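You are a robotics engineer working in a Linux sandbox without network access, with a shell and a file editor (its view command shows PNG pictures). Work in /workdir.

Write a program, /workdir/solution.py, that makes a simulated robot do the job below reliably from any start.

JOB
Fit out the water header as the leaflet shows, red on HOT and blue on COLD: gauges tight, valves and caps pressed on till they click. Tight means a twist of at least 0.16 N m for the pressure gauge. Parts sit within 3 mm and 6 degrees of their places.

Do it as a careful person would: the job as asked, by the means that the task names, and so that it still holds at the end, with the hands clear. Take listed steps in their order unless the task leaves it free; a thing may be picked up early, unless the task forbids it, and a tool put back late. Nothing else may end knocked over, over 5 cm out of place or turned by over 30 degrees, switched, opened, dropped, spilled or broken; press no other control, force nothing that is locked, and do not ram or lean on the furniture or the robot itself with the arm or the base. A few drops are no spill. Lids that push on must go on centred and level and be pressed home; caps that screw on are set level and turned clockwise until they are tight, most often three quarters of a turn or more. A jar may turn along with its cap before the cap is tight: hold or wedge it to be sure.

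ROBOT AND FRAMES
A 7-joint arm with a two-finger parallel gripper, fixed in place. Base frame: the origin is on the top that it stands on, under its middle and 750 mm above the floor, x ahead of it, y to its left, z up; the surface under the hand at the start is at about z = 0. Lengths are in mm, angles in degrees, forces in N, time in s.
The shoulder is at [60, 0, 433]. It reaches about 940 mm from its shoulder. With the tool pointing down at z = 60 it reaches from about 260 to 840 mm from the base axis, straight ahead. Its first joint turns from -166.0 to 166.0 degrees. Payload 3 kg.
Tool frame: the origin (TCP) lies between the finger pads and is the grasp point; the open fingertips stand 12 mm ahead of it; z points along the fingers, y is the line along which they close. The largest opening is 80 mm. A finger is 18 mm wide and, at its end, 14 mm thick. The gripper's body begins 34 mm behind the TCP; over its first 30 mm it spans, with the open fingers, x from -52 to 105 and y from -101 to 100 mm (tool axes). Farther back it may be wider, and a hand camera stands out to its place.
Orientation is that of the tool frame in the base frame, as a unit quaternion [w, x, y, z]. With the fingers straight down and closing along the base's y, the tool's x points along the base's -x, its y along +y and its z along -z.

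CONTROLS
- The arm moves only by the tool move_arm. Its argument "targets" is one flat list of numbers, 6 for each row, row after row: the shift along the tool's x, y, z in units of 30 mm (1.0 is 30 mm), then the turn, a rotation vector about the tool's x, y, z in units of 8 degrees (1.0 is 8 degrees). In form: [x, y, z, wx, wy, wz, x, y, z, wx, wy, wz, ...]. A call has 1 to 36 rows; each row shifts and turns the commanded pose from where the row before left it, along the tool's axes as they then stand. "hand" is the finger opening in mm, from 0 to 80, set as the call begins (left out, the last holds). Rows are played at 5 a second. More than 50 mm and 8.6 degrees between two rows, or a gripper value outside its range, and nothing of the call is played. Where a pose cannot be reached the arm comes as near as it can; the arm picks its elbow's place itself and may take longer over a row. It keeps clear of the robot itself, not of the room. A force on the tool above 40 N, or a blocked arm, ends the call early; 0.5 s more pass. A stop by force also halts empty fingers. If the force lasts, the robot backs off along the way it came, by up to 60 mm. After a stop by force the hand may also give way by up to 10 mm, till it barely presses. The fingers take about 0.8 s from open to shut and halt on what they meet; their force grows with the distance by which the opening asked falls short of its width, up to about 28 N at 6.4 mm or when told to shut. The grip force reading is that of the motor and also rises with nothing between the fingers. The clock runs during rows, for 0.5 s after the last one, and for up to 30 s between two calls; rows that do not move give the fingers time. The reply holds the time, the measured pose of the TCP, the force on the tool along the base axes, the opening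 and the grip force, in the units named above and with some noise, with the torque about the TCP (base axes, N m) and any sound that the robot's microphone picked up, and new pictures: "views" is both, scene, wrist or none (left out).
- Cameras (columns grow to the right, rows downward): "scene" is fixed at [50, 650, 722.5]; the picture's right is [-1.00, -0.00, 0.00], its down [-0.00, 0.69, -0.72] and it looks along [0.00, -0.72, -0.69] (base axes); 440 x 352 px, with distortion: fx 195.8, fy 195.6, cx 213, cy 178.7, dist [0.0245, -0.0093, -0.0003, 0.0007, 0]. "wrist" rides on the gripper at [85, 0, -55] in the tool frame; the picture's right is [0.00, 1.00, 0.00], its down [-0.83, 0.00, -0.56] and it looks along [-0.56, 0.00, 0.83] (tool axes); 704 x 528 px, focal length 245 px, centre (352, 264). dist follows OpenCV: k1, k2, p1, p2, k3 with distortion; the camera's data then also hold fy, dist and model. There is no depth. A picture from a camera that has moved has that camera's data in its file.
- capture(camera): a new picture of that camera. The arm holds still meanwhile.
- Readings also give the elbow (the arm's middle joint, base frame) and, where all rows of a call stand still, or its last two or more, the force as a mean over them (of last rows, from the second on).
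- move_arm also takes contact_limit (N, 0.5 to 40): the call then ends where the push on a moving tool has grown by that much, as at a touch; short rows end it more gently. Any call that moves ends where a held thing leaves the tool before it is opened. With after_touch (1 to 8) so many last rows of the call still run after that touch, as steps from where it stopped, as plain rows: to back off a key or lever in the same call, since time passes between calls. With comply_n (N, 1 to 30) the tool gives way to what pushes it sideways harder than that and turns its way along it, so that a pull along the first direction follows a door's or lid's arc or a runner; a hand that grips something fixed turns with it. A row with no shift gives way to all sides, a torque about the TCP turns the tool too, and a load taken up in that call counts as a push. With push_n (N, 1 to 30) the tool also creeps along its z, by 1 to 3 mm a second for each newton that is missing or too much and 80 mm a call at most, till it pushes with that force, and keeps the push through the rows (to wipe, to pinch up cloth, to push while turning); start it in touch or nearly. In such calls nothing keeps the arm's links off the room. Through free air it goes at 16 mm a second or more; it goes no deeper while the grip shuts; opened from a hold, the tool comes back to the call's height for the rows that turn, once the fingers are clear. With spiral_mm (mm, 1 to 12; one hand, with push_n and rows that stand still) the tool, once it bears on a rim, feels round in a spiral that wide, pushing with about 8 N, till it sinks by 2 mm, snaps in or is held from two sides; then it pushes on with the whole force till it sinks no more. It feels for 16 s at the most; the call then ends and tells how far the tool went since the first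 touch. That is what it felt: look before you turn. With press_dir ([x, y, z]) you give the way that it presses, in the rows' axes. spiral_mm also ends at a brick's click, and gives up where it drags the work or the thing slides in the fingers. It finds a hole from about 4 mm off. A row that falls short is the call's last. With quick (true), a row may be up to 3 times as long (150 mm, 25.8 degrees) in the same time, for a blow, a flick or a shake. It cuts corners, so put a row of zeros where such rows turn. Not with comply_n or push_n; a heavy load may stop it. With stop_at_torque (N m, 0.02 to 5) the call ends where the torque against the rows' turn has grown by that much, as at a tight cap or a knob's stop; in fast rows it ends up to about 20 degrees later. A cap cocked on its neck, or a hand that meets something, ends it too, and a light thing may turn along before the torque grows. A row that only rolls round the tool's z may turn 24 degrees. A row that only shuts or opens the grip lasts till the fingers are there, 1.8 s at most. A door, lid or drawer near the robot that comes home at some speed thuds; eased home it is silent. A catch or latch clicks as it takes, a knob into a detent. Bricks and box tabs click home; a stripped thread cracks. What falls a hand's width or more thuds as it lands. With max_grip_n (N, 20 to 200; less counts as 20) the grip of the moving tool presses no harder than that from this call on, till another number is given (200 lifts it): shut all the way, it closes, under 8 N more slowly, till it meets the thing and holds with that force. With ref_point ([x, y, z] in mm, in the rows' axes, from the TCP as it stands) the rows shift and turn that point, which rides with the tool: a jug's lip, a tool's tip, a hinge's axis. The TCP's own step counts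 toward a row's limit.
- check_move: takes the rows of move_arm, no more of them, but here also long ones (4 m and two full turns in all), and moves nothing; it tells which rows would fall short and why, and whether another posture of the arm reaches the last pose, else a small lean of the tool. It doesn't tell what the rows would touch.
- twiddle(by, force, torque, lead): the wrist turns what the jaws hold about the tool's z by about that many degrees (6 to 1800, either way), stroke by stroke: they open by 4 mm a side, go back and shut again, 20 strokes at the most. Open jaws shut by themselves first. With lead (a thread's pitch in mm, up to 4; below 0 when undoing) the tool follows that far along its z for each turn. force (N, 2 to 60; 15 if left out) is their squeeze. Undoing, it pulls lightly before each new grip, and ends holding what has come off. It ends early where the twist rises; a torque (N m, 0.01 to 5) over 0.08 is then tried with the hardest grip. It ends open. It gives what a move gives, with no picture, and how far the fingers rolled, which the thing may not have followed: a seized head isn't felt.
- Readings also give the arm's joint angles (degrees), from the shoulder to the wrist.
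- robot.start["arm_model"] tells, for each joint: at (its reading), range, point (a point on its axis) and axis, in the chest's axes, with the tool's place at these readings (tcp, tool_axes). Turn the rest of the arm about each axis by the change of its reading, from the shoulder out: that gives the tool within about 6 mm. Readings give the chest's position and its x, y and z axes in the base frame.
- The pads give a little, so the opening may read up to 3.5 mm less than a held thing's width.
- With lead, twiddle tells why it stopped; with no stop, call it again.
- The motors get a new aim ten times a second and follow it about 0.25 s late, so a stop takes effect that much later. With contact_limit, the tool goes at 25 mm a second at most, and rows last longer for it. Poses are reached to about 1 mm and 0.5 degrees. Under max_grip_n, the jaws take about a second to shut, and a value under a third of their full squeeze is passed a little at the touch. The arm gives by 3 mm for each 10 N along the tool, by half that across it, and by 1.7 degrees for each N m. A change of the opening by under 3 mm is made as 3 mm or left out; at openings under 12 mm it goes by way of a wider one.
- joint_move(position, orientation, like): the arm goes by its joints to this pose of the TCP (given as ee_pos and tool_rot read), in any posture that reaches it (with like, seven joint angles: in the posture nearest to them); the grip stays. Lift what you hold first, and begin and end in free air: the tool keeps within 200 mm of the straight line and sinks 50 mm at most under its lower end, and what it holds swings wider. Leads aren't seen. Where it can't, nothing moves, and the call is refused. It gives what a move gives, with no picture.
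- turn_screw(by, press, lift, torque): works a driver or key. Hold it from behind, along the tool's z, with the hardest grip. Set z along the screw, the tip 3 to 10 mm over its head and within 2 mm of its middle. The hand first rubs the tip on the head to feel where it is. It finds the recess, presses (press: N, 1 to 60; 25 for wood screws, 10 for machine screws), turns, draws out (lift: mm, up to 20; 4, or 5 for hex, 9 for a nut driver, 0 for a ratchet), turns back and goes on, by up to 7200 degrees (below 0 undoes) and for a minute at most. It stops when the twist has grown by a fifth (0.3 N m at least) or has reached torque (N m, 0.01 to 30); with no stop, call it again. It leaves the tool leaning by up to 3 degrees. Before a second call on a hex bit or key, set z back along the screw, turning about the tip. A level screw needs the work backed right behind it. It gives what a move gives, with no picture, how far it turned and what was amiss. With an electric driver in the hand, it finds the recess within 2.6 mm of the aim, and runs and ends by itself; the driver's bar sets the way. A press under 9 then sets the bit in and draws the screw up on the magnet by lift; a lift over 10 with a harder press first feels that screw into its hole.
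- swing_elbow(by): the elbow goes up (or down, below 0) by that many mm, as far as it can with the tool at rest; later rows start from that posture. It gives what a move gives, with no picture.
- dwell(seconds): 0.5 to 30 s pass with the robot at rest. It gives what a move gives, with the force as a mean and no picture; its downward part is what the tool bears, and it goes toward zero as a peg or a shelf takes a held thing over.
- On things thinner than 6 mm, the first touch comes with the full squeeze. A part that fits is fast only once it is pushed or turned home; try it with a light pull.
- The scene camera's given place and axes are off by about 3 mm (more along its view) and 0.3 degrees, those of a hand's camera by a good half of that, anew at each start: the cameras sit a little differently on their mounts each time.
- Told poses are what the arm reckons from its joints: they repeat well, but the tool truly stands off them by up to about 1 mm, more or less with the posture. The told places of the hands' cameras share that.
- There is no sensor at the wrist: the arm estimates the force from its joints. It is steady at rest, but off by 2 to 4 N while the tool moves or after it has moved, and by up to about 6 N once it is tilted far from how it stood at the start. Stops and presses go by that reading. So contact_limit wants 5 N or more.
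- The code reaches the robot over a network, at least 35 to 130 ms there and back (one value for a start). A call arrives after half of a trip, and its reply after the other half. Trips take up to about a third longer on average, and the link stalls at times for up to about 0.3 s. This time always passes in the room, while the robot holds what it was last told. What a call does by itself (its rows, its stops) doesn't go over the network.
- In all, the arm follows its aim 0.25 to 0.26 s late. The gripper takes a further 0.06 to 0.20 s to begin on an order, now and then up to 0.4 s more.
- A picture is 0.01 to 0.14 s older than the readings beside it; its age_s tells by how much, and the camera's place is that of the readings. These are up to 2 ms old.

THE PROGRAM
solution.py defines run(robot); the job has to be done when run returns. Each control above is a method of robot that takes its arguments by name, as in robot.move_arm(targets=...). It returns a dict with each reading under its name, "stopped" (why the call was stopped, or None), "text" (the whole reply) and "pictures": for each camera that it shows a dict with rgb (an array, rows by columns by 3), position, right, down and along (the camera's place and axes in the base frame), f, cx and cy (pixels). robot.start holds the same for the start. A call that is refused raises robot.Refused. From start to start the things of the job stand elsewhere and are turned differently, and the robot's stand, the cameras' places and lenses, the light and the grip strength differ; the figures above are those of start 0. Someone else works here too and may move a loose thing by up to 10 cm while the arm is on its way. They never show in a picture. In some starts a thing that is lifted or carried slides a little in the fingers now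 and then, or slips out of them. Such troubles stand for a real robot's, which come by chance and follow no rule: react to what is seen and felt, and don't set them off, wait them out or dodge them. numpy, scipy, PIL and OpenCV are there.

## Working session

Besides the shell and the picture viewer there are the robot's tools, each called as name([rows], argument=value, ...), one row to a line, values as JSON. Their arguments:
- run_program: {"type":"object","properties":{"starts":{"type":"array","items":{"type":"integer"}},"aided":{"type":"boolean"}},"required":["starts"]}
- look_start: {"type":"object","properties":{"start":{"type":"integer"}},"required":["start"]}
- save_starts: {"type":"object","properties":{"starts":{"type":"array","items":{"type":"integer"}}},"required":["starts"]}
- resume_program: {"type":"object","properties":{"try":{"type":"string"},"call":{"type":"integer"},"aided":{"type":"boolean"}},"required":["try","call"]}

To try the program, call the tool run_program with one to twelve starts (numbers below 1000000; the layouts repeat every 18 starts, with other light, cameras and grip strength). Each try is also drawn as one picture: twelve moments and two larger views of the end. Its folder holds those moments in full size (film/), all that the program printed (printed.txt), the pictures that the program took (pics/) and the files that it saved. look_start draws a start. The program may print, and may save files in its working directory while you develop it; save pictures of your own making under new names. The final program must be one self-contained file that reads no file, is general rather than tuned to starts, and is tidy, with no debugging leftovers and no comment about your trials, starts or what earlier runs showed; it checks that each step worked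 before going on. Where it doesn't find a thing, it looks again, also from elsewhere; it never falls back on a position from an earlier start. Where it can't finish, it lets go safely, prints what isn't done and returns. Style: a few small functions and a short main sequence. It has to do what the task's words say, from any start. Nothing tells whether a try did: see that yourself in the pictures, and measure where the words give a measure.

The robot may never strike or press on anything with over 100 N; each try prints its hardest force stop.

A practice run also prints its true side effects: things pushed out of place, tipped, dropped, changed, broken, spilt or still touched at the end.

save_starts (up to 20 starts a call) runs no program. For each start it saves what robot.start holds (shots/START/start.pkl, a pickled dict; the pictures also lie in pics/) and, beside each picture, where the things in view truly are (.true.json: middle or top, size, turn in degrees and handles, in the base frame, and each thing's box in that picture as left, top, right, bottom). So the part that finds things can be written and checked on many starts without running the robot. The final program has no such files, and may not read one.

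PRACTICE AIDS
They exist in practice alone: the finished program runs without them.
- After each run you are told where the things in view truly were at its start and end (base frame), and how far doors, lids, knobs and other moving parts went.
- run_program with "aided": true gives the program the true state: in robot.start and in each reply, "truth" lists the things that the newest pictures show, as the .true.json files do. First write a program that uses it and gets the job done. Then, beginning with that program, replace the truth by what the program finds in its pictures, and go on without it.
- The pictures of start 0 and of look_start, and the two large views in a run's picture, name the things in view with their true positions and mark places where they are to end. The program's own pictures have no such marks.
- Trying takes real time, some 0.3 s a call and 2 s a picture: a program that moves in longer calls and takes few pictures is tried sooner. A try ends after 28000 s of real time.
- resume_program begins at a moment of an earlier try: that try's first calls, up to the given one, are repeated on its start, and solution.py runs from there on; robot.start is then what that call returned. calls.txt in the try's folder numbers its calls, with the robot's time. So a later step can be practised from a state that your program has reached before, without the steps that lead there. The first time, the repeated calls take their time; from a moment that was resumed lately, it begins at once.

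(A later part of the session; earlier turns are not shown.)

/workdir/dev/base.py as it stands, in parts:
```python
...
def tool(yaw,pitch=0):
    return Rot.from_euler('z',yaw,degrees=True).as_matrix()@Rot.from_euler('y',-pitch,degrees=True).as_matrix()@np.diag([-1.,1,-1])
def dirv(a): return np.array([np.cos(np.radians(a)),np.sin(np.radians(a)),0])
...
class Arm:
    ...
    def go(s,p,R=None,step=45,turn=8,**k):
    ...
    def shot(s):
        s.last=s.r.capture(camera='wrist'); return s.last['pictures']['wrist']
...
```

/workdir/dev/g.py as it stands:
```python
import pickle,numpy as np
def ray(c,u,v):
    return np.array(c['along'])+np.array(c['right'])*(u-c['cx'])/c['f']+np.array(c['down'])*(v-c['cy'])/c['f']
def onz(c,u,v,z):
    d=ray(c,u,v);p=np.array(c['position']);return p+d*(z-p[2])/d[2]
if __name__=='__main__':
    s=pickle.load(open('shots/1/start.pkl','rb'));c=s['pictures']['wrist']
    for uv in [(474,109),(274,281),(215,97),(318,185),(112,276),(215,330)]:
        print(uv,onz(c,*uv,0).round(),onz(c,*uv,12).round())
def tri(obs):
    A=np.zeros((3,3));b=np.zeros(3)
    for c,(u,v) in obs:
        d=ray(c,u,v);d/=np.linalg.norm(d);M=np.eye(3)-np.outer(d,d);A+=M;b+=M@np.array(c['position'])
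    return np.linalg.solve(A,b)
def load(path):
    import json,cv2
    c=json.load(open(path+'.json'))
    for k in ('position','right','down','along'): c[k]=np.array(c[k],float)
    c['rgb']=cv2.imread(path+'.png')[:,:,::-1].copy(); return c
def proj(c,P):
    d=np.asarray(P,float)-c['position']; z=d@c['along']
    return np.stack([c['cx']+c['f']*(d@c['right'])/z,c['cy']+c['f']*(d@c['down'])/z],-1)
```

```bash
cd /workdir; sed -E 's/ j \[[^]]*\]//; s/go err \[[^]]*\]/go/' runs/007_start1/printed.txt | grep -vE '^(time_s|ee_pos|tool_rot|wrist_|finger_|joint|elbow|chest)' | cut -c1-330
```

```text
go 0.36 t 2.2 p [249.4, 379.6, 249.2] F [0.6, -0.3, 2.6] T [-0.09, -0.03, 0.12] gap 69.8 0.0  {}
go 0.32 t 3.9 p [77.8, 380.4, 118.8] F [0.8, 0.9, 3.0] T [-0.13, 0.03, 0.29] gap 69.8 0.1  {}
go 0.15 t 5.0 p [77.9, 381.2, 59.8] F [-1.3, -0.9, 2.4] T [0.0, -0.13, -0.01] gap 69.8 0.0  {}
go 0.15 t 6.1 p [78.4, 381.3, 31.4] F [-0.5, -0.4, 2.0] T [-0.2, -0.11, 0.08] gap 69.8 0.1  {}
move_arm t 7.8 p [78.3, 381.1, 31.3] F [-0.7, -0.2, 1.9] T [-0.17, -0.16, 0.08] gap 49.1 31.4  {'mean force': [-0.69, -0.38, 2.11]}
go 0.15 t 9.2 p [77.8, 380.1, 179.3] F [0.4, -0.3, 0.7] T [-0.04, 0.2, 0.11] gap 49.1 31.4  {}
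go 0.12 t 11.9 p [329.9, 301.0, 199.7] F [-0.6, -1.7, 1.5] T [0.24, -0.02, 0.08] gap 49.1 30.7  {}
go 0.17 t 14.1 p [599.3, 83.1, 129.5] F [-0.6, 1.7, -0.8] T [-0.33, 0.01, 0.06] gap 49.1 31.4  {}
go 0.12 t 15.8 p [599.9, 83.1, 102.2] F [-0.4, 1.4, -0.2] T [-0.13, -0.15, 0.1] gap 49.1 30.8  {}
go 0.12 t 17.9 p [599.5, 83.0, 91.9] F [0.0, 2.2, 0.7] T [-0.33, -0.03, 0.0] gap 49.1 31.3 stopped in row 7: the force on the tool changed by as much a {}
twiddle t 61.2 p [599.1, 82.6, 89.3] F [-0.4, 1.0, -1.0] T [-0.28, 0.0, -0.03] gap 74.5 0.0  {'mean force': [-0.36, 1.17, -1.07], 'fingers rolled': 720.0, 'strokes': 5}
mean force: [-0.36, 1.17, -1.07]
fingers rolled: 720.0
strokes: 5
twiddle t 99.5 p [599.3, 82.8, 87.8] F [-0.1, -0.9, 1.3] T [0.12, 0.02, 0.01] gap 74.9 0.0 the twist at the wrist rose to the torque asked for {'mean force': [-0.09, -0.86, 1.52], 'fingers rolled': 313.0, 'strokes': 4}
mean force: [-0.09, -0.86, 1.52]
fingers rolled: 313.0
strokes: 4
stopped: the twist at the wrist rose to the torque asked for
twiddle t 112.6 p [599.2, 83.1, 87.4] F [-2.0, 0.7, 0.2] T [-0.13, -0.2, 0.13] gap 74.9 0.0 the twist at the wrist rose to the torque asked for {'mean force': [-1.93, 0.81, 0.3], 'fingers rolled': 2.0, 'strokes': 2}
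mean force: [-1.93, 0.81, 0.3]
fingers rolled: 2.0
strokes: 2
stopped: the twist at the wrist rose to the torque asked for
go 0.14 t 116.5 p [598.8, 83.3, 180.2] F [-0.5, -1.1, 0.4] T [0.02, -0.01, -0.06] gap 69.8 0.0  {}
go 0.42 t 118.3 p [518.9, -99.6, 199.9] F [-2.0, 0.5, -0.1] T [-0.12, -0.1, 0.11] gap 43.7 0.1  {}
go 0.37 t 120.1 p [468.4, -251.1, 78.7] F [-0.3, 0.2, 1.8] T [-0.19, -0.28, -0.18] gap 43.7 0.0  {}
go 1.57 t 121.6 p [470.1, -252.0, 22.6] F [-3.1, 1.2, 15.9] T [-0.15, -1.16, 0.14] gap 43.7 0.0  {}
move_arm t 122.9 p [469.9, -251.8, 22.1] F [-3.0, 0.9, 14.4] T [-0.03, -1.22, 0.06] gap 25.0 31.2  {'mean force': [-2.76, 0.65, 14.61]}
go 1.65 t 124.2 p [470.4, -249.1, 114.4] F [0.1, 0.7, -0.6] T [-0.18, -0.05, -0.16] gap 25.0 30.6  {}
go 0.20 t 128.4 p [338.5, -342.2, 121.4] F [1.4, 1.1, 1.3] T [-0.24, 0.17, 0.09] gap 25.0 30.5  {}
go 0.20 t 130.2 p [338.7, -342.9, 59.6] F [0.7, 1.0, 1.3] T [-0.24, 0.24, 0.07] gap 25.0 30.8  {}
go 0.20 t 132.0 p [339.1, -342.7, 51.8] F [0.2, 0.8, 3.6] T [-0.45, 0.24, 0.01] gap 25.0 31.3 stopped in row 6: the force on the tool changed by as much a {}
move_arm t 133.3 p [338.6, -342.4, 51.8] F [0.7, 1.1, 3.3] T [-0.38, 0.24, 0.13] gap 49.9 0.0  {'mean force': [0.54, 1.07, 3.43]}
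go 0.11 t 134.4 p [338.2, -342.0, 121.9] F [0.3, 2.3, 0.3] T [-0.14, 0.14, -0.1] gap 49.9 0.0  {}
   TRUE {'name': 'blue valve', 'centre': [341.0, -333.0, 29.0], 'size': [28.0, 38.0, 57.0], 'yaw': -155.0, 'tilt': 0, 'foot_top_z': [0.0, 57.0]}
go 0.24 t 137.1 p [338.7, -340.2, 110.5] F [-0.9, 0.5, 2.4] T [-0.05, -0.15, 0.09] gap 49.9 0.1  {}
   TRUE {'name': 'blue valve', 'centre': [341.0, -333.0, 29.0], 'size': [28.0, 38.0, 57.0], 'yaw': -155.0, 'tilt': 0, 'foot_top_z': [0.0, 57.0]}
go 0.13 t 138.0 p [339.1, -339.7, 79.7] F [-0.2, 2.7, 2.5] T [-0.42, 0.17, -0.08] gap 49.9 0.0  {}
go 0.02 t 139.1 p [339.4, -340.2, 53.5] F [0.3, -0.3, 2.4] T [-0.09, 0.02, -0.06] gap 49.9 0.2  {}
move_arm t 140.3 p [339.3, -340.1, 53.5] F [0.2, -0.5, 2.3] T [-0.09, 0.03, -0.07] gap 24.2 31.5  {'mean force': [0.42, -0.37, 2.36]}
go 0.17 t 141.6 p [338.4, -339.6, 179.9] F [2.1, 0.1, 0.0] T [-0.14, 0.32, -0.07] gap 24.2 31.1  {}
go 0.16 t 143.4 p [450.7, -99.6, 180.4] F [-0.5, 2.4, 0.7] T [-0.3, -0.07, 0.07] gap 24.2 31.3  {}
go 0.27 t 145.2 p [423.6, 140.1, 150.7] F [0.0, 0.6, -1.2] T [-0.08, -0.03, 0.0] gap 24.2 30.6  {}
go 0.21 t 146.1 p [423.3, 139.9, 127.3] F [-0.5, 1.5, 0.2] T [-0.35, -0.13, 0.18] gap 24.2 30.9  {}
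go 0.35 t 147.4 p [424.0, 140.2, 125.8] F [0.0, 0.7, 1.5] T [-0.05, 0.11, 0.02] gap 23.8 31.0 stopped in row 3: the force on the tool changed by as much a {}
   TRUE {'name': 'blue valve', 'centre': [420.0, 141.0, 102.0], 'size': [28.0, 38.0, 57.0], 'yaw': -83.0, 'tilt': 0, 'foot_top_z': [73.0, 130.0]}
move_arm t 149.1 p [425.3, 140.2, 125.6] F [-0.1, 1.5, 10.5] T [-0.04, 0.2, -0.06] gap 23.8 31.0  {'mean force': [-0.13, 1.03, 8.35]}
move_arm t 150.7 p [425.8, 140.5, 125.5] F [1.2, 0.3, 14.8] T [-0.11, 0.08, 0.07] gap 23.8 31.0  {'mean force': [0.93, 0.68, 14.07]}
move_arm t 152.3 p [427.5, 141.3, 124.6] F [2.1, 3.2, 18.6] T [-0.03, 0.13, -0.03] gap 23.8 30.9  {'mean force': [1.7, 2.24, 17.98]}
move_arm t 153.9 p [429.0, 142.0, 124.1] F [4.8, 3.5, 25.2] T [0.01, 0.14, 0.11] gap 23.8 30.7  {'mean force': [3.77, 3.35, 23.28]}
move_arm t 155.5 p [430.1, 142.4, 123.5] F [7.7, 4.6, 27.7] T [0.05, 0.07, 0.09] gap 23.8 31.0  {'mean force': [6.62, 3.92, 27.95]}
   TRUE {'name': 'blue valve', 'centre': [424.0, 143.0, 101.0], 'size': [28.0, 38.0, 57.0], 'yaw': -86.0, 'tilt': 8, 'foot_top_z': [69.0, 132.0]}
move_arm t 157.1 p [429.7, 142.2, 123.3] F [-1.3, 0.9, 0.0] T [-0.23, -0.12, 0.19] gap 44.9 0.1  {'mean force': [-1.38, 0.82, 0.1]}
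go 0.93 t 158.1 p [417.0, 137.6, 157.8] F [0.1, 1.2, 0.9] T [-0.1, 0.03, 0.18] gap 44.9 0.1  {}
   TRUE {'name': 'blue valve', 'centre': [456.0, 175.0, 29.0], 'size': [28.0, 38.0, 57.0], 'yaw': 78.0, 'tilt': 90, 'foot_top_z': [9.0, 50.0]}
go 0.32 t 160.9 p [615.0, -105.5, 149.8] F [-0.5, -1.1, 2.5] T [-0.03, -0.03, 0.06] gap 35.9 0.1  {}
go 0.00 t 162.6 p [613.5, -106.7, 78.1] F [1.9, 0.2, 1.5] T [0.04, 0.38, -0.01] gap 35.9 0.0  {}
move_arm t 164.5 p [614.2, -108.0, 77.8] F [1.4, 0.0, 0.6] T [-0.06, 0.25, -0.04] gap 15.2 30.8  {'mean force': [1.96, 0.3, 1.4]}
go 0.57 t 166.0 p [613.7, -107.1, 219.8] F [-0.4, -0.6, 1.3] T [-0.04, -0.03, 0.07] gap 15.2 31.2  {}
go 0.31 t 168.0 p [421.0, 138.2, 200.6] F [0.3, -1.4, 2.5] T [0.2, 0.02, 0.03] gap 15.2 31.4  {}
go 0.15 t 168.9 p [423.1, 141.0, 183.3] F [-0.1, 0.0, 3.1] T [0.09, 0.07, 0.16] gap 15.2 31.1  {}
go 0.15 t 173.7 p [423.3, 140.7, 145.9] F [1.1, -0.8, 1.2] T [0.07, 0.05, 0.0] gap 15.2 31.3 stopped in row 21: the force on the tool changed by as much  {}
   TRUE {'name': 'blue pipe stub', 'centre': [423.0, 140.0, 113.0], 'size': [16.0, 16.0, 80.0], 'yaw': -45.0, 'tilt': 0, 'foot_top_z': [73.0, 153.0]}
move_arm t 175.4 p [423.7, 140.8, 145.7] F [-0.4, -1.8, 9.3] T [0.06, 0.14, 0.01] gap 15.2 30.9  {'mean force': [-0.48, -1.78, 8.88]}
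move_arm t 177.0 p [424.3, 141.0, 145.7] F [-1.1, -2.1, 14.4] T [0.01, 0.15, -0.03] gap 15.2 31.2  {'mean force': [-1.51, -2.24, 14.45]}
move_arm t 178.6 p [424.7, 140.9, 145.6] F [-1.2, -1.6, 19.4] T [0.04, 0.13, -0.01] gap 15.2 30.9  {'mean force': [-1.25, -1.54, 19.09]}
move_arm t 180.2 p [425.1, 141.4, 145.6] F [-0.9, -2.0, 24.3] T [0.03, 0.18, 0.0] gap 15.2 30.9  {'mean force': [-1.32, -2.09, 24.19]}
move_arm t 181.8 p [426.3, 142.3, 145.1] F [-1.2, -1.2, 28.9] T [0.04, 0.11, -0.11] gap 15.2 31.2  {'mean force': [-1.47, -1.56, 28.83]}
   TRUE {'name': 'blue pipe stub', 'centre': [425.0, 141.0, 113.0], 'size': [16.0, 16.0, 80.0], 'yaw': -45.0, 'tilt': 1, 'foot_top_z': [73.0, 153.0]}
move_arm t 183.9 p [426.3, 142.4, 145.3] F [0.6, -0.7, 1.5] T [0.01, -0.06, -0.05] gap 40.2 0.0  {'mean force': [0.77, -0.63, 1.81]}
go 0.45 t 184.9 p [420.5, 139.1, 218.9] F [1.0, 0.7, -0.1] T [-0.05, 0.2, 0.14] gap 40.2 0.0  {}
   TRUE {'name': 'blue pipe stub', 'centre': [424.0, 141.0, 113.0], 'size': [16.0, 16.0, 80.0], 'yaw': -45.0, 'tilt': 0, 'foot_top_z': [73.0, 153.0]}
go 0.53 t 187.4 p [547.8, -232.9, 201.1] F [0.8, 0.1, 0.7] T [-0.14, 0.06, -0.06] gap 46.4 0.1  {}
go 0.73 t 188.6 p [548.6, -232.6, 71.1] F [-0.1, -0.7, 1.7] T [0.06, 0.01, 0.22] gap 46.4 0.1  {}
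go 0.67 t 190.0 p [547.8, -233.3, 20.3] F [1.5, -1.7, 2.1] T [0.06, 0.11, 0.21] gap 46.4 0.0  {}
move_arm t 191.0 p [547.8, -233.3, 20.3] F [1.5, -1.8, 2.4] T [0.06, 0.1, 0.21] gap 25.4 31.2  {'mean force': [1.59, -1.69, 2.26]}
go 0.11 t 192.7 p [547.4, -232.8, 230.2] F [1.3, 0.9, 0.1] T [-0.2, 0.08, 0.12] gap 25.4 31.7  {}
go 0.59 t 195.2 p [424.0, 140.5, 215.9] F [-1.6, 0.1, 0.4] T [0.0, -0.1, 0.07] gap 25.4 30.5  {}
go 0.40 t 196.2 p [424.9, 140.2, 195.3] F [-0.7, 0.1, 0.6] T [-0.01, 0.01, 0.04] gap 25.4 30.6  {}
go 0.00 t 199.5 p [423.4, 139.9, 173.2] F [0.2, 0.4, 0.4] T [-0.12, 0.05, -0.07] gap 25.4 31.3 stopped in row 13: the force on the tool changed by as much  {}
move_arm t 201.2 p [424.1, 140.8, 172.7] F [0.1, 0.4, 9.0] T [-0.14, 0.08, 0.14] gap 25.4 30.8  {'mean force': [-0.08, 0.51, 8.3]}
move_arm t 202.8 p [423.9, 141.2, 167.3] F [-0.3, 0.5, 8.2] T [0.01, 0.24, 0.07] gap 25.0 30.6  {'mean force': [0.13, 0.28, 9.79]}
move_arm t 204.4 p [423.3, 140.5, 154.5] F [0.3, -0.2, 1.9] T [0.08, -0.02, 0.03] gap 24.6 31.4  {'mean force': [-0.13, 0.53, 7.33]}
move_arm t 206.0 p [423.3, 141.2, 131.8] F [0.4, 0.1, 1.0] T [-0.15, 0.16, 0.06] gap 24.6 31.2  {'mean force': [0.15, 0.05, 1.54]}
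move_arm t 207.6 p [423.6, 140.4, 105.9] F [0.1, -0.1, 1.8] T [-0.09, 0.09, -0.08] gap 24.6 31.1  {'mean force': [0.23, 0.48, 1.99]}
move_arm t 208.7 p [423.6, 140.4, 105.9] F [0.0, -0.1, 2.2] T [-0.08, 0.08, -0.07] gap 45.6 0.1  {'mean force': [-0.09, -0.02, 2.07]}
go 0.27 t 210.1 p [422.2, 140.5, 240.5] F [-1.4, 0.0, 1.4] T [-0.16, -0.08, -0.07] gap 45.6 0.1  {}
```

```bash
cd /workdir; cat > dev/sheet.py <<'E'
import sys,glob,cv2,numpy as np,os
run=sys.argv[1]; crop=eval(sys.argv[2]); sc=float(sys.argv[3]); nc=int(sys.argv[4])
fs=sorted(glob.glob(f'runs/{run}*/pics/*wrist.png'),key=lambda f:int(os.path.basename(f).split('_')[0]))
if len(sys.argv)>5: fs=[fs[i] for i in eval(sys.argv[5])]
ims=[]
for f in fs:
    a=cv2.imread(f)[crop[1]:crop[3],crop[0]:crop[2]]; a=cv2.resize(a,None,fx=sc,fy=sc,interpolation=cv2.INTER_CUBIC if sc>1 else cv2.INTER_AREA)
    cv2.putText(a,os.path.basename(f).split('_')[0],(3,16),0,.55,(0,255,255),2); ims.append(a)
while len(ims)%nc: ims.append(ims[0]*0)
cv2.imwrite('view/a.png',np.vstack([np.hstack(ims[i:i+nc]) for i in range(0,len(ims),nc)]))
print(len(fs))
E
python3 dev/sheet.py 007 '(222,150,482,470)' 0.9 8 'range(1,41)'
```

```text
40
```

View /workdir/view/a.png

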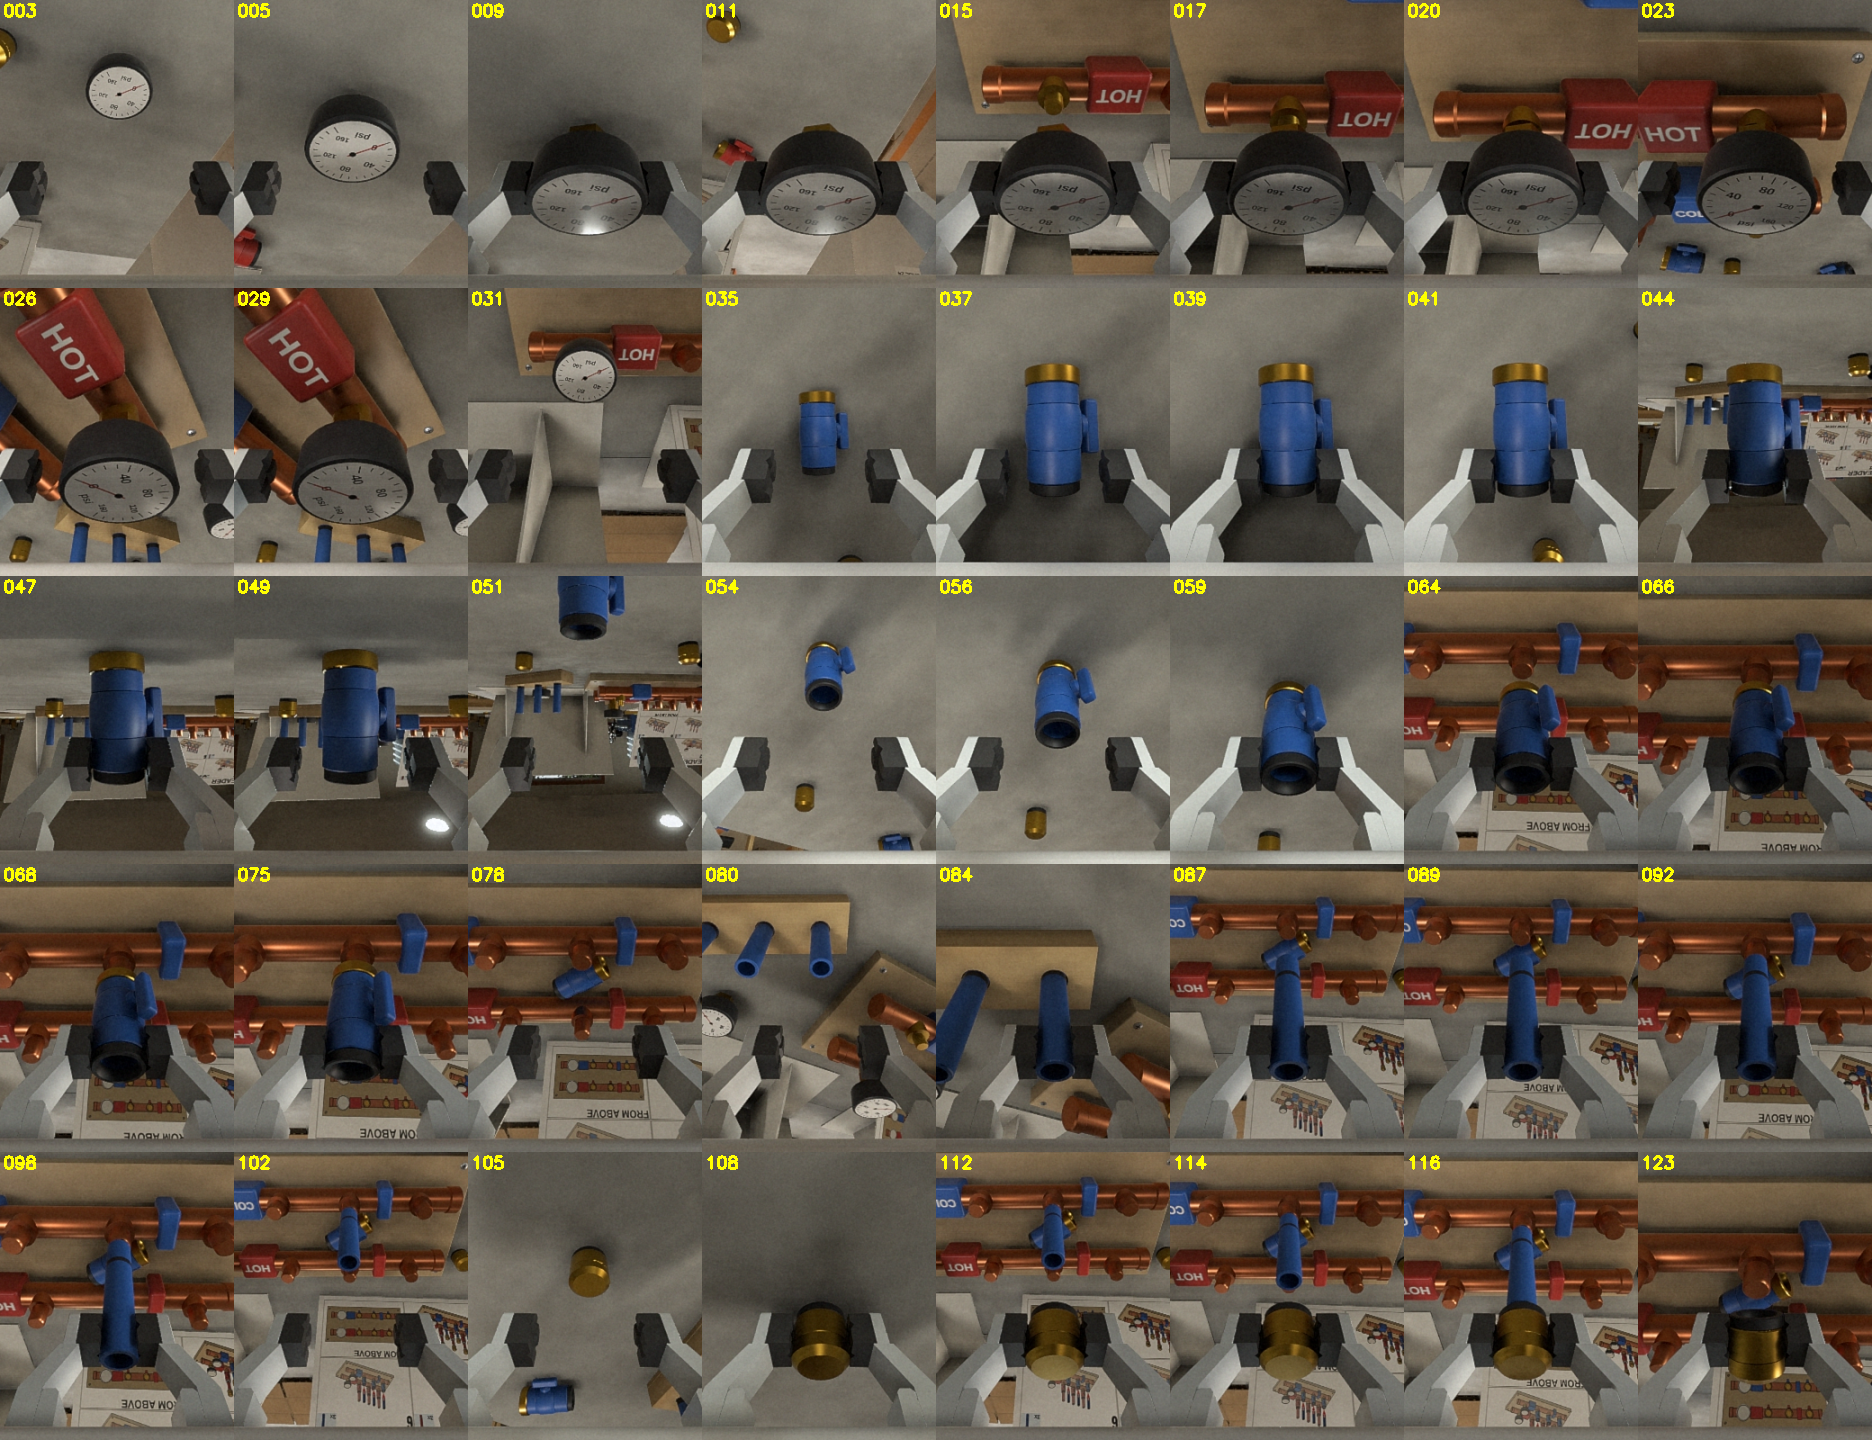

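```bash
cd /workdir; python3 - <<'E'
import json,numpy as np
for i in range(18):
    t=json.load(open(f'shots/{i}/pics/000_wrist.true.json'))['things']
    P=np.array([x['centre'][:2] for x in t])-[60,0]
    r=np.hypot(*P.T); th=np.degrees(np.arctan2(P[:,1],P[:,0]))
    R=np.mean([x['centre'][:2] for x in t if x['name']=='red pipe stub'],0);B=np.mean([x['centre'][:2] for x in t if x['name']=='blue pipe stub'],0)
    print(i,'r',r.min().round(),r.max().round(),'th',th.min().round(),th.max().round(),'mid',((R+B)/2).round(),'head',np.degrees(np.arctan2(*(B-R)[::-1])).round()+90,np.linalg.norm(B-R).round())
E
```

```text
0 r 233.0 705.0 th -29.0 105.0 mid [392.  34.] head 50.0 662.0
1 r 265.0 725.0 th -39.0 74.0 mid [458.  58.] head 49.0 540.0
2 r 226.0 638.0 th 2.0 107.0 mid [337. 267.] head 44.0 599.0
3 r 281.0 694.0 th 21.0 125.0 mid [290. 367.] head 107.0 479.0
4 r 215.0 785.0 th -34.0 77.0 mid [576.  72.] head 50.0 565.0
5 r 230.0 649.0 th -34.0 114.0 mid [456.  98.] head 44.0 588.0
6 r 173.0 658.0 th -21.0 93.0 mid [460. 161.] head 46.0 622.0
7 r 239.0 761.0 th -76.0 34.0 mid [ 412. -289.] head -5.0 579.0
8 r 150.0 640.0 th -72.0 55.0 mid [388.   7.] head 15.0 528.0
9 r 229.0 781.0 th -70.0 48.0 mid [ 415. -243.] head -3.0 569.0
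10 r 227.0 686.0 th -81.0 70.0 mid [388.  46.] head -6.0 573.0
11 r 201.0 736.0 th -21.0 85.0 mid [488. 126.] head 56.0 635.0
12 r 145.0 624.0 th -86.0 47.0 mid [ 427. -156.] head -1.0 611.0
13 r 254.0 789.0 th -31.0 81.0 mid [564.  42.] head 44.0 598.0
14 r 249.0 746.0 th -28.0 71.0 mid [550. 131.] head 52.0 553.0
15 r 194.0 743.0 th -63.0 30.0 mid [ 436. -192.] head 1.0 566.0
16 r 173.0 714.0 th -33.0 96.0 mid [408. 125.] head 46.0 565.0
17 r 216.0 754.0 th -68.0 8.0 mid [ 449. -289.] head 3.0 579.0
```

```bash
cd /workdir; python3 - <<'E'
import json,numpy as np,sys
sys.path.insert(0,'dev')
from g import *
np.set_printoptions(precision=1,suppress=True)
for i in range(18):
    t=json.load(open(f'shots/{i}/pics/000_wrist.true.json'))['things']
    for x in t:
        r=np.hypot(x['centre'][0]-60,x['centre'][1])
        if r<245 or r>730: print(i,x['name'],x['centre'],x['yaw'],round(r),round(np.hypot(*x['centre'][:2])))
c9,c11,c2,c4=[load(f'runs/003_start1/pics/{n}_wrist') for n in ('009','011','002','004')]
print(tri([(c9,(612,233)),(c2,(484,81)),(c4,(1218-704,40))]))
print(tri([(c9,(583,237)),(c2,(471,82)),(c4,(1197-704,42))]))
for z in (70,80,100): print(z,onz(c9,367,5,z),onz(c9,367,37,z),onz(c9,612,233,z),onz(c9,583,237,z))
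E
```

```text
0 red pipe stub [168.0, 206.0, 45.0] -54.0 233 266
0 red valve [290.0, -40.0, 11.0] 161.0 233 293
2 red valve [191.0, 206.0, 11.0] -109.0 244 281
2 test cap [267.0, 90.0, 14.0] 77.0 226 282
4 blue pipe stub [793.0, -109.0, 45.0] -38.0 741 800
4 blue pipe stub [833.0, -139.0, 45.0] -38.0 785 845
4 test cap [267.0, 58.0, 14.0] -7.0 215 273
5 red valve [287.0, -38.0, 11.0] 126.0 230 290
5 test cap [212.0, 192.0, 14.0] 96.0 245 286
6 test cap [223.0, 57.0, 14.0] -43.0 173 230
7 red valve [257.0, 135.0, 11.0] -28.0 239 290
7 test cap [495.0, -624.0, 14.0] -156.0 761 796
8 test cap [254.0, 142.0, 14.0] -136.0 240 291
8 test cap [256.0, -70.0, 14.0] -176.0 208 265
8 blue valve [129.0, -193.0, 11.0] -70.0 205 232
8 test cap [201.0, 51.0, 14.0] -108.0 150 207
9 test cap [213.0, 171.0, 14.0] 3.0 229 273
9 blue valve [326.0, -734.0, 11.0] 180.0 781 803
10 test cap [284.0, 83.0, 14.0] -63.0 239 296
10 test cap [287.0, -3.0, 14.0] 54.0 227 287
11 blue pipe stub [791.0, -82.0, 45.0] -36.0 736 795
11 test cap [248.0, 72.0, 14.0] 28.0 201 258
12 test cap [204.0, 113.0, 14.0] 132.0 183 233
12 red valve [272.0, -65.0, 11.0] -70.0 222 280
12 test cap [189.0, -67.0, 14.0] 89.0 145 201
13 blue pipe stub [772.0, -172.0, 45.0] -48.0 732 791
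13 blue pipe stub [806.0, -209.0, 45.0] -48.0 775 833
13 blue valve [738.0, -404.0, 11.0] -124.0 789 841
14 blue pipe stub [802.0, -76.0, 45.0] -47.0 746 806
15 red valve [219.0, -111.0, 11.0] -166.0 194 246
15 test cap [286.0, 52.0, 14.0] 28.0 232 291
15 blue valve [480.0, -600.0, 11.0] -179.0 732 768
15 test cap [395.0, -663.0, 14.0] -6.0 743 772
16 test cap [251.0, -55.0, 14.0] 68.0 199 257
16 red valve [188.0, 117.0, 11.0] -83.0 173 221
17 blue pipe stub [480.0, -626.0, 45.0] -71.0 754 789
17 red valve [228.0, -136.0, 11.0] -176.0 216 265
[146.3 215.8  99. ]
[147.2 214.6  69.9]
70 [ 120.3 -154.9   70. ] [ 149.  -126.4   70. ] [120.  232.9  70. ] [146.5 212.8  70. ]
80 [ 129.2 -147.    80. ] [ 156.9 -119.5   80. ] [128.9 226.6  80. ] [154.5 207.2  80. ]
100 [ 147.1 -131.   100. ] [ 172.7 -105.6  100. ] [146.9 214.  100. ] [170.5 196.1 100. ]
```

```bash
cd /workdir; cat dev/base.py > solution.py; cat >> solution.py <<'E'
def run(robot):
    a=Arm(robot); a.say=lambda t:0
    S=np.array([60,0,0.])
    th0=np.degrees(np.arctan2(a.p[1],a.p[0]-60))
    a.go([a.p[0],a.p[1],420])
    for th in np.linspace(th0,-75,5): a.go(S+dirv(th)*430+Z*420,tool(th,-10))
    for th in (-75,-37.5,0,37.5,75,112.5):
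        a.go(S+dirv(th)*430+Z*420,tool(th,-10)); a.shot()
    print(a.last['joint angles'])
E
```

```text
(no output)
```

run_program(starts=[0,1,2,3,4,5])

```text
start 0: the program crashed; ended at 20 s after 18 calls; force stops 0; side effects: none; picture: runs/008_start0/film.png
truly, at the start (base frame, mm): red pipe stub middle [168.0, 206.0, 45.0], turned -54.0 degrees; red pipe stub middle [138.0, 247.0, 45.0], turned -54.0 degrees; red pipe stub middle [108.0, 287.0, 45.0], turned -54.0 degrees; blue pipe stub middle [613.0, -141.0, 45.0], turned -49.0 degrees; blue pipe stub middle [645.0, -179.0, 45.0], turned -49.0 degrees; blue pipe stub middle [678.0, -217.0, 45.0], turned -49.0 degrees; red valve middle [290.0, -40.0, 11.0], turned 161.0 degrees; test cap middle [-44.0, 380.0, 14.0], turned -163.0 degrees; red valve middle [368.0, 22.0, 11.0], turned -43.0 degrees; test cap middle [303.0, 236.0, 14.0], turned 136.0 degrees; red valve middle [107.0, 422.0, 11.0], turned -120.0 degrees; test cap middle [259.0, 317.0, 14.0], turned -18.0 degrees; blue valve middle [649.0, -36.0, 11.0], turned -48.0 degrees; test cap middle [419.0, -134.0, 14.0], turned 32.0 degrees; blue valve middle [676.0, -342.0, 11.0], turned -168.0 degrees; test cap middle [436.0, -38.0, 14.0], turned -14.0 degrees
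truly, at the end (base frame, mm): red pipe stub middle [168.0, 206.0, 45.0], turned -54.0 degrees; red pipe stub middle [138.0, 247.0, 45.0], turned -54.0 degrees; red pipe stub middle [108.0, 287.0, 45.0], turned -54.0 degrees; blue pipe stub middle [613.0, -141.0, 45.0], turned -49.0 degrees; blue pipe stub middle [645.0, -179.0, 45.0], turned -49.0 degrees; red valve middle [290.0, -40.0, 11.0], turned 161.0 degrees; test cap middle [-44.0, 380.0, 14.0], turned -163.0 degrees; red valve middle [368.0, 22.0, 11.0], turned -43.0 degrees; test cap middle [303.0, 236.0, 14.0], turned 136.0 degrees; red valve middle [107.0, 422.0, 11.0], turned -120.0 degrees; test cap middle [259.0, 317.0, 14.0], turned -18.0 degrees; blue valve middle [649.0, -36.0, 11.0], turned -48.0 degrees; test cap middle [419.0, -134.0, 14.0], turned 32.0 degrees; blue valve middle [676.0, -342.0, 11.0], turned -168.0 degrees; test cap middle [436.0, -38.0, 14.0], turned -14.0 degrees; blue valve middle [346.0, -136.0, 11.0], turned -48.0 degrees
Traceback (most recent call last):
  File "solution.py", line 56, in run
    print(a.last['joint angles'])
          ~~~~~~^^^^^^^^^^^^^^^^
KeyError: 'joint angles'

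start 1: the program crashed; ended at 25 s after 18 calls; force stops 0; side effects: none; picture: runs/008_start1/film.png
truly, at the start (base frame, mm): red pipe stub middle [271.0, 188.0, 45.0], turned -70.0 degrees; red pipe stub middle [255.0, 235.0, 45.0], turned -70.0 degrees; red pipe stub middle [238.0, 282.0, 45.0], turned -70.0 degrees; blue pipe stub middle [614.0, -107.0, 45.0], turned -14.0 degrees; blue pipe stub middle [662.0, -119.0, 45.0], turned -14.0 degrees; blue pipe stub middle [711.0, -131.0, 45.0], turned -14.0 degrees; red valve middle [351.0, 65.0, 11.0], turned 16.0 degrees; test cap middle [148.0, 311.0, 14.0], turned -118.0 degrees; red valve middle [261.0, 459.0, 11.0], turned -163.0 degrees; test cap middle [300.0, 113.0, 14.0], turned 69.0 degrees; red valve middle [300.0, 361.0, 11.0], turned 19.0 degrees; test cap middle [377.0, 329.0, 14.0], turned 15.0 degrees; blue valve middle [447.0, -246.0, 11.0], turned 88.0 degrees; test cap middle [544.0, -397.0, 14.0], turned -176.0 degrees; blue valve middle [731.0, -274.0, 11.0], turned -173.0 degrees; test cap middle [350.0, -115.0, 14.0], turned 81.0 degrees
truly, at the end (base frame, mm): red pipe stub middle [271.0, 188.0, 45.0], turned -70.0 degrees; red pipe stub middle [255.0, 235.0, 45.0], turned -70.0 degrees; red pipe stub middle [238.0, 282.0, 45.0], turned -70.0 degrees; blue pipe stub middle [614.0, -107.0, 45.0], turned -14.0 degrees; blue pipe stub middle [662.0, -119.0, 45.0], turned -14.0 degrees; blue pipe stub middle [711.0, -131.0, 45.0], turned -14.0 degrees; red valve middle [351.0, 65.0, 11.0], turned 16.0 degrees; test cap middle [148.0, 311.0, 14.0], turned -118.0 degrees; red valve middle [261.0, 459.0, 11.0], turned -163.0 degrees; test cap middle [300.0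, 113.0, 14.0], turned 69.0 degrees; red valve middle [300.0, 361.0, 11.0], turned 19.0 degrees; test cap middle [377.0, 329.0, 14.0], turned 15.0 degrees; blue valve middle [447.0, -246.0, 11.0], turned 88.0 degrees; test cap middle [544.0, -397.0, 14.0], turned -176.0 degrees; blue valve middle [731.0, -274.0, 11.0], turned -173.0 degrees; test cap middle [350.0, -115.0, 14.0], turned 81.0 degrees
Traceback (most recent call last):
  File "solution.py", line 56, in run
    print(a.last['joint angles'])
          ~~~~~~^^^^^^^^^^^^^^^^
KeyError: 'joint angles'

start 2: the program crashed; ended at 23 s after 18 calls; force stops 0; side effects: none; picture: runs/008_start2/film.png
truly, at the start (base frame, mm): red pipe stub middle [166.0, 449.0, 45.0], turned -45.0 degrees; red pipe stub middle [131.0, 484.0, 45.0], turned -45.0 degrees; red pipe stub middle [95.0, 520.0, 45.0], turned -45.0 degrees; blue pipe stub middle [508.0, 85.0, 45.0], turned -45.0 degrees; blue pipe stub middle [543.0, 50.0, 45.0], turned -45.0 degrees; blue pipe stub middle [579.0, 15.0, 45.0], turned -45.0 degrees; red valve middle [191.0, 206.0, 11.0], turned -109.0 degrees; test cap middle [42.0, 329.0, 14.0], turned -72.0 degrees; red valve middle [93.0, 632.0, 11.0], turned -87.0 degrees; test cap middle [244.0, 460.0, 14.0], turned 42.0 degrees; red valve middle [205.0, 524.0, 11.0], turned -90.0 degrees; test cap middle [-63.0, 400.0, 14.0], turned 99.0 degrees; blue valve middle [560.0, 156.0, 11.0], turned -46.0 degrees; test cap middle [373.0, 86.0, 14.0], turned 79.0 degrees; blue valve middle [698.0, 20.0, 11.0], turned -5.0 degrees; test cap middle [267.0, 90.0, 14.0], turned 77.0 degrees
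truly, at the end (base frame, mm): red pipe stub middle [166.0, 449.0, 45.0], turned -45.0 degrees; red pipe stub middle [131.0, 484.0, 45.0], turned -45.0 degrees; red pipe stub middle [95.0, 520.0, 45.0], turned -45.0 degrees; blue pipe stub middle [508.0, 85.0, 45.0], turned -45.0 degrees; blue pipe stub middle [543.0, 50.0, 45.0], turned -45.0 degrees; blue pipe stub middle [579.0, 15.0, 45.0], turned -45.0 degrees; red valve middle [191.0, 206.0, 11.0], turned -109.0 degrees; test cap middle [42.0, 329.0, 14.0], turned -72.0 degrees; red valve middle [93.0, 632.0, 11.0], turned -87.0 degrees; test cap middle [244.0, 460.0, 14.0], turned 42.0 degrees; red valve middle [205.0, 524.0, 11.0], turned -90.0 degrees; test cap middle [-63.0, 400.0, 14.0], turned 99.0 degrees; blue valve middle [560.0, 156.0, 11.0], turned -46.0 degrees; test cap middle [373.0, 86.0, 14.0], turned 79.0 degrees; blue valve middle [698.0, 20.0, 11.0], turned -5.0 degrees; test cap middle [267.0, 90.0, 14.0], turned 77.0 degrees
Traceback (most recent call last):
  File "solution.py", line 56, in run
    print(a.last['joint angles'])
          ~~~~~~^^^^^^^^^^^^^^^^
KeyError: 'joint angles'

start 3: the program crashed; ended at 26 s after 18 calls; force stops 0; side effects: none; picture: runs/008_start3/film.png
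truly, at the start (base frame, mm): red pipe stub middle [108.0, 277.0, 45.0], turned -22.0 degrees; red pipe stub middle [62.0, 295.0, 45.0], turned -22.0 degrees; red pipe stub middle [16.0, 314.0, 45.0], turned -22.0 degrees; blue pipe stub middle [470.0, 448.0, 45.0], turned -11.0 degrees; blue pipe stub middle [519.0, 438.0, 45.0], turned -11.0 degrees; blue pipe stub middle [568.0, 429.0, 45.0], turned -11.0 degrees; red valve middle [258.0, 265.0, 11.0], turned -129.0 degrees; test cap middle [-128.0, 371.0, 14.0], turned 98.0 degrees; red valve middle [15.0, 415.0, 11.0], turned 151.0 degrees; test cap middle [333.0, 310.0, 14.0], turned 100.0 degrees; red valve middle [-218.0, 403.0, 11.0], turned 97.0 degrees; test cap middle [-76.0, 395.0, 14.0], turned -128.0 degrees; blue valve middle [672.0, 327.0, 11.0], turned 156.0 degrees; test cap middle [496.0, 316.0, 14.0], turned 55.0 degrees; blue valve middle [521.0, 175.0, 11.0], turned -172.0 degrees; test cap middle [526.0, 249.0, 14.0], turned 29.0 degrees
truly, at the end (base frame, mm): red pipe stub middle [108.0, 277.0, 45.0], turned -22.0 degrees; red pipe stub middle [62.0, 295.0, 45.0], turned -22.0 degrees; red pipe stub middle [16.0, 314.0, 45.0], turned -22.0 degrees; blue pipe stub middle [470.0, 448.0, 45.0], turned -11.0 degrees; blue pipe stub middle [519.0, 438.0, 45.0], turned -11.0 degrees; blue pipe stub middle [568.0, 429.0, 45.0], turned -11.0 degrees; red valve middle [258.0, 265.0, 11.0], turned -129.0 degrees; test cap middle [-128.0, 371.0, 14.0], turned 98.0 degrees; red valve middle [15.0, 415.0, 11.0], turned 151.0 degrees; test cap middle [333.0, 310.0, 14.0], turned 100.0 degrees; red valve middle [-218.0, 403.0, 11.0], turned 97.0 degrees; test cap middle [-76.0, 395.0, 14.0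], turned -128.0 degrees; blue valve middle [672.0, 327.0, 11.0], turned 156.0 degrees; test cap middle [496.0, 316.0, 14.0], turned 55.0 degrees; blue valve middle [521.0, 175.0, 11.0], turned -172.0 degrees; test cap middle [526.0, 249.0, 14.0], turned 29.0 degrees
Traceback (most recent call last):
  File "solution.py", line 56, in run
    print(a.last['joint angles'])
          ~~~~~~^^^^^^^^^^^^^^^^
KeyError: 'joint angles'

start 4: the program crashed; ended at 23 s after 18 calls; force stops 0; side effects: none; picture: runs/008_start4/film.png
truly, at the start (base frame, mm): red pipe stub middle [392.0, 214.0, 45.0], turned -49.0 degrees; red pipe stub middle [359.0, 252.0, 45.0], turned -49.0 degrees; red pipe stub middle [326.0, 290.0, 45.0], turned -49.0 degrees; blue pipe stub middle [754.0, -78.0, 45.0], turned -38.0 degrees; blue pipe stub middle [793.0, -109.0, 45.0], turned -38.0 degrees; blue pipe stub middle [833.0, -139.0, 45.0], turned -38.0 degrees; red valve middle [328.0, -121.0, 11.0], turned 24.0 degrees; test cap middle [537.0, -58.0, 14.0], turned 34.0 degrees; red valve middle [154.0, 398.0, 11.0], turned 143.0 degrees; test cap middle [267.0, 58.0, 14.0], turned -7.0 degrees; red valve middle [388.0, 342.0, 11.0], turned 4.0 degrees; test cap middle [285.0, 133.0, 14.0], turned 9.0 degrees; blue valve middle [628.0, -211.0, 11.0], turned 58.0 degrees; test cap middle [495.0, -25.0, 14.0], turned -101.0 degrees; blue valve middle [684.0, -158.0, 11.0], turned 151.0 degrees; test cap middle [603.0, -371.0, 14.0], turned 171.0 degrees
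truly, at the end (base frame, mm): red pipe stub middle [392.0, 214.0, 45.0], turned -49.0 degrees; red pipe stub middle [359.0, 252.0, 45.0], turned -49.0 degrees; red pipe stub middle [326.0, 290.0, 45.0], turned -49.0 degrees; blue pipe stub middle [754.0, -78.0, 45.0], turned -38.0 degrees; blue pipe stub middle [793.0, -109.0, 45.0], turned -38.0 degrees; blue pipe stub middle [833.0, -139.0, 45.0], turned -38.0 degrees; red valve middle [328.0, -121.0, 11.0], turned 24.0 degrees; test cap middle [537.0, -58.0, 14.0], turned 34.0 degrees; red valve middle [154.0, 398.0, 11.0], turned 143.0 degrees; test cap middle [267.0, 58.0, 14.0], turned -7.0 degrees; red valve middle [388.0, 342.0, 11.0], turned 4.0 degrees; test cap middle [285.0, 133.0, 14.0], turned 9.0 degrees; blue valve middle [628.0, -211.0, 11.0], turned 58.0 degrees; test cap middle [495.0, -25.0, 14.0], turned -101.0 degrees; blue valve middle [684.0, -158.0, 11.0], turned 151.0 degrees; test cap middle [603.0, -371.0, 14.0], turned 171.0 degrees
Traceback (most recent call last):
  File "solution.py", line 56, in run
    print(a.last['joint angles'])
          ~~~~~~^^^^^^^^^^^^^^^^
KeyError: 'joint angles'

start 5: the program crashed; ended at 23 s after 18 calls; force stops 0; side effects: none; picture: runs/008_start5/film.png
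truly, at the start (base frame, mm): red pipe stub middle [284.0, 271.0, 45.0], turned -51.0 degrees; red pipe stub middle [252.0, 310.0, 45.0], turned -51.0 degrees; red pipe stub middle [221.0, 349.0, 45.0], turned -51.0 degrees; blue pipe stub middle [628.0, -76.0, 45.0], turned -51.0 degrees; blue pipe stub middle [659.0, -115.0, 45.0], turned -51.0 degrees; blue pipe stub middle [691.0, -153.0, 45.0], turned -51.0 degrees; red valve middle [287.0, -38.0, 11.0], turned 126.0 degrees; test cap middle [212.0, 192.0, 14.0], turned 96.0 degrees; red valve middle [170.0, 435.0, 11.0], turned 48.0 degrees; test cap middle [319.0, 337.0, 14.0], turned -87.0 degrees; red valve middle [132.0, 270.0, 11.0], turned -157.0 degrees; test cap middle [-55.0, 263.0, 14.0], turned 82.0 degrees; blue valve middle [574.0, -191.0, 11.0], turned -5.0 degrees; test cap middle [462.0, -51.0, 14.0], turned 109.0 degrees; blue valve middle [383.0, -219.0, 11.0], turned -123.0 degrees; test cap middle [381.0, 32.0, 14.0], turned 84.0 degrees
truly, at the end (base frame, mm): red pipe stub middle [284.0, 271.0, 45.0], turned -51.0 degrees; red pipe stub middle [252.0, 310.0, 45.0], turned -51.0 degrees; red pipe stub middle [221.0, 349.0, 45.0], turned -51.0 degrees; blue pipe stub middle [628.0, -76.0, 45.0], turned -51.0 degrees; red valve middle [287.0, -38.0, 11.0], turned 126.0 degrees; test cap middle [212.0, 192.0, 14.0], turned 96.0 degrees; red valve middle [170.0, 435.0, 11.0], turned 48.0 degrees; test cap middle [319.0, 337.0, 14.0], turned -87.0 degrees; red valve middle [132.0, 270.0, 11.0], turned -157.0 degrees; test cap middle [-55.0, 263.0, 14.0], turned 82.0 degrees; blue valve middle [574.0, -191.0, 11.0], turned -5.0 degrees; test cap middle [462.0, -51.0, 14.0], turned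 109.0 degrees; blue valve middle [383.0, -219.0, 11.0], turned -123.0 degrees; test cap middle [381.0, 32.0, 14.0], turned 84.0 degrees; blue valve middle [393.0, -314.0, 11.0], turned 129.0 degrees; test cap middle [717.0, -76.0, 14.0], turned -64.0 degrees
Traceback (most recent call last):
  File "solution.py", line 56, in run
    print(a.last['joint angles'])
          ~~~~~~^^^^^^^^^^^^^^^^
KeyError: 'joint angles'
```

```bash
cd /workdir; python3 dev/sheet.py 008_start0 '(0,0,704,470)' 0.85 3 'range(1,7)'
```

```text
6
```

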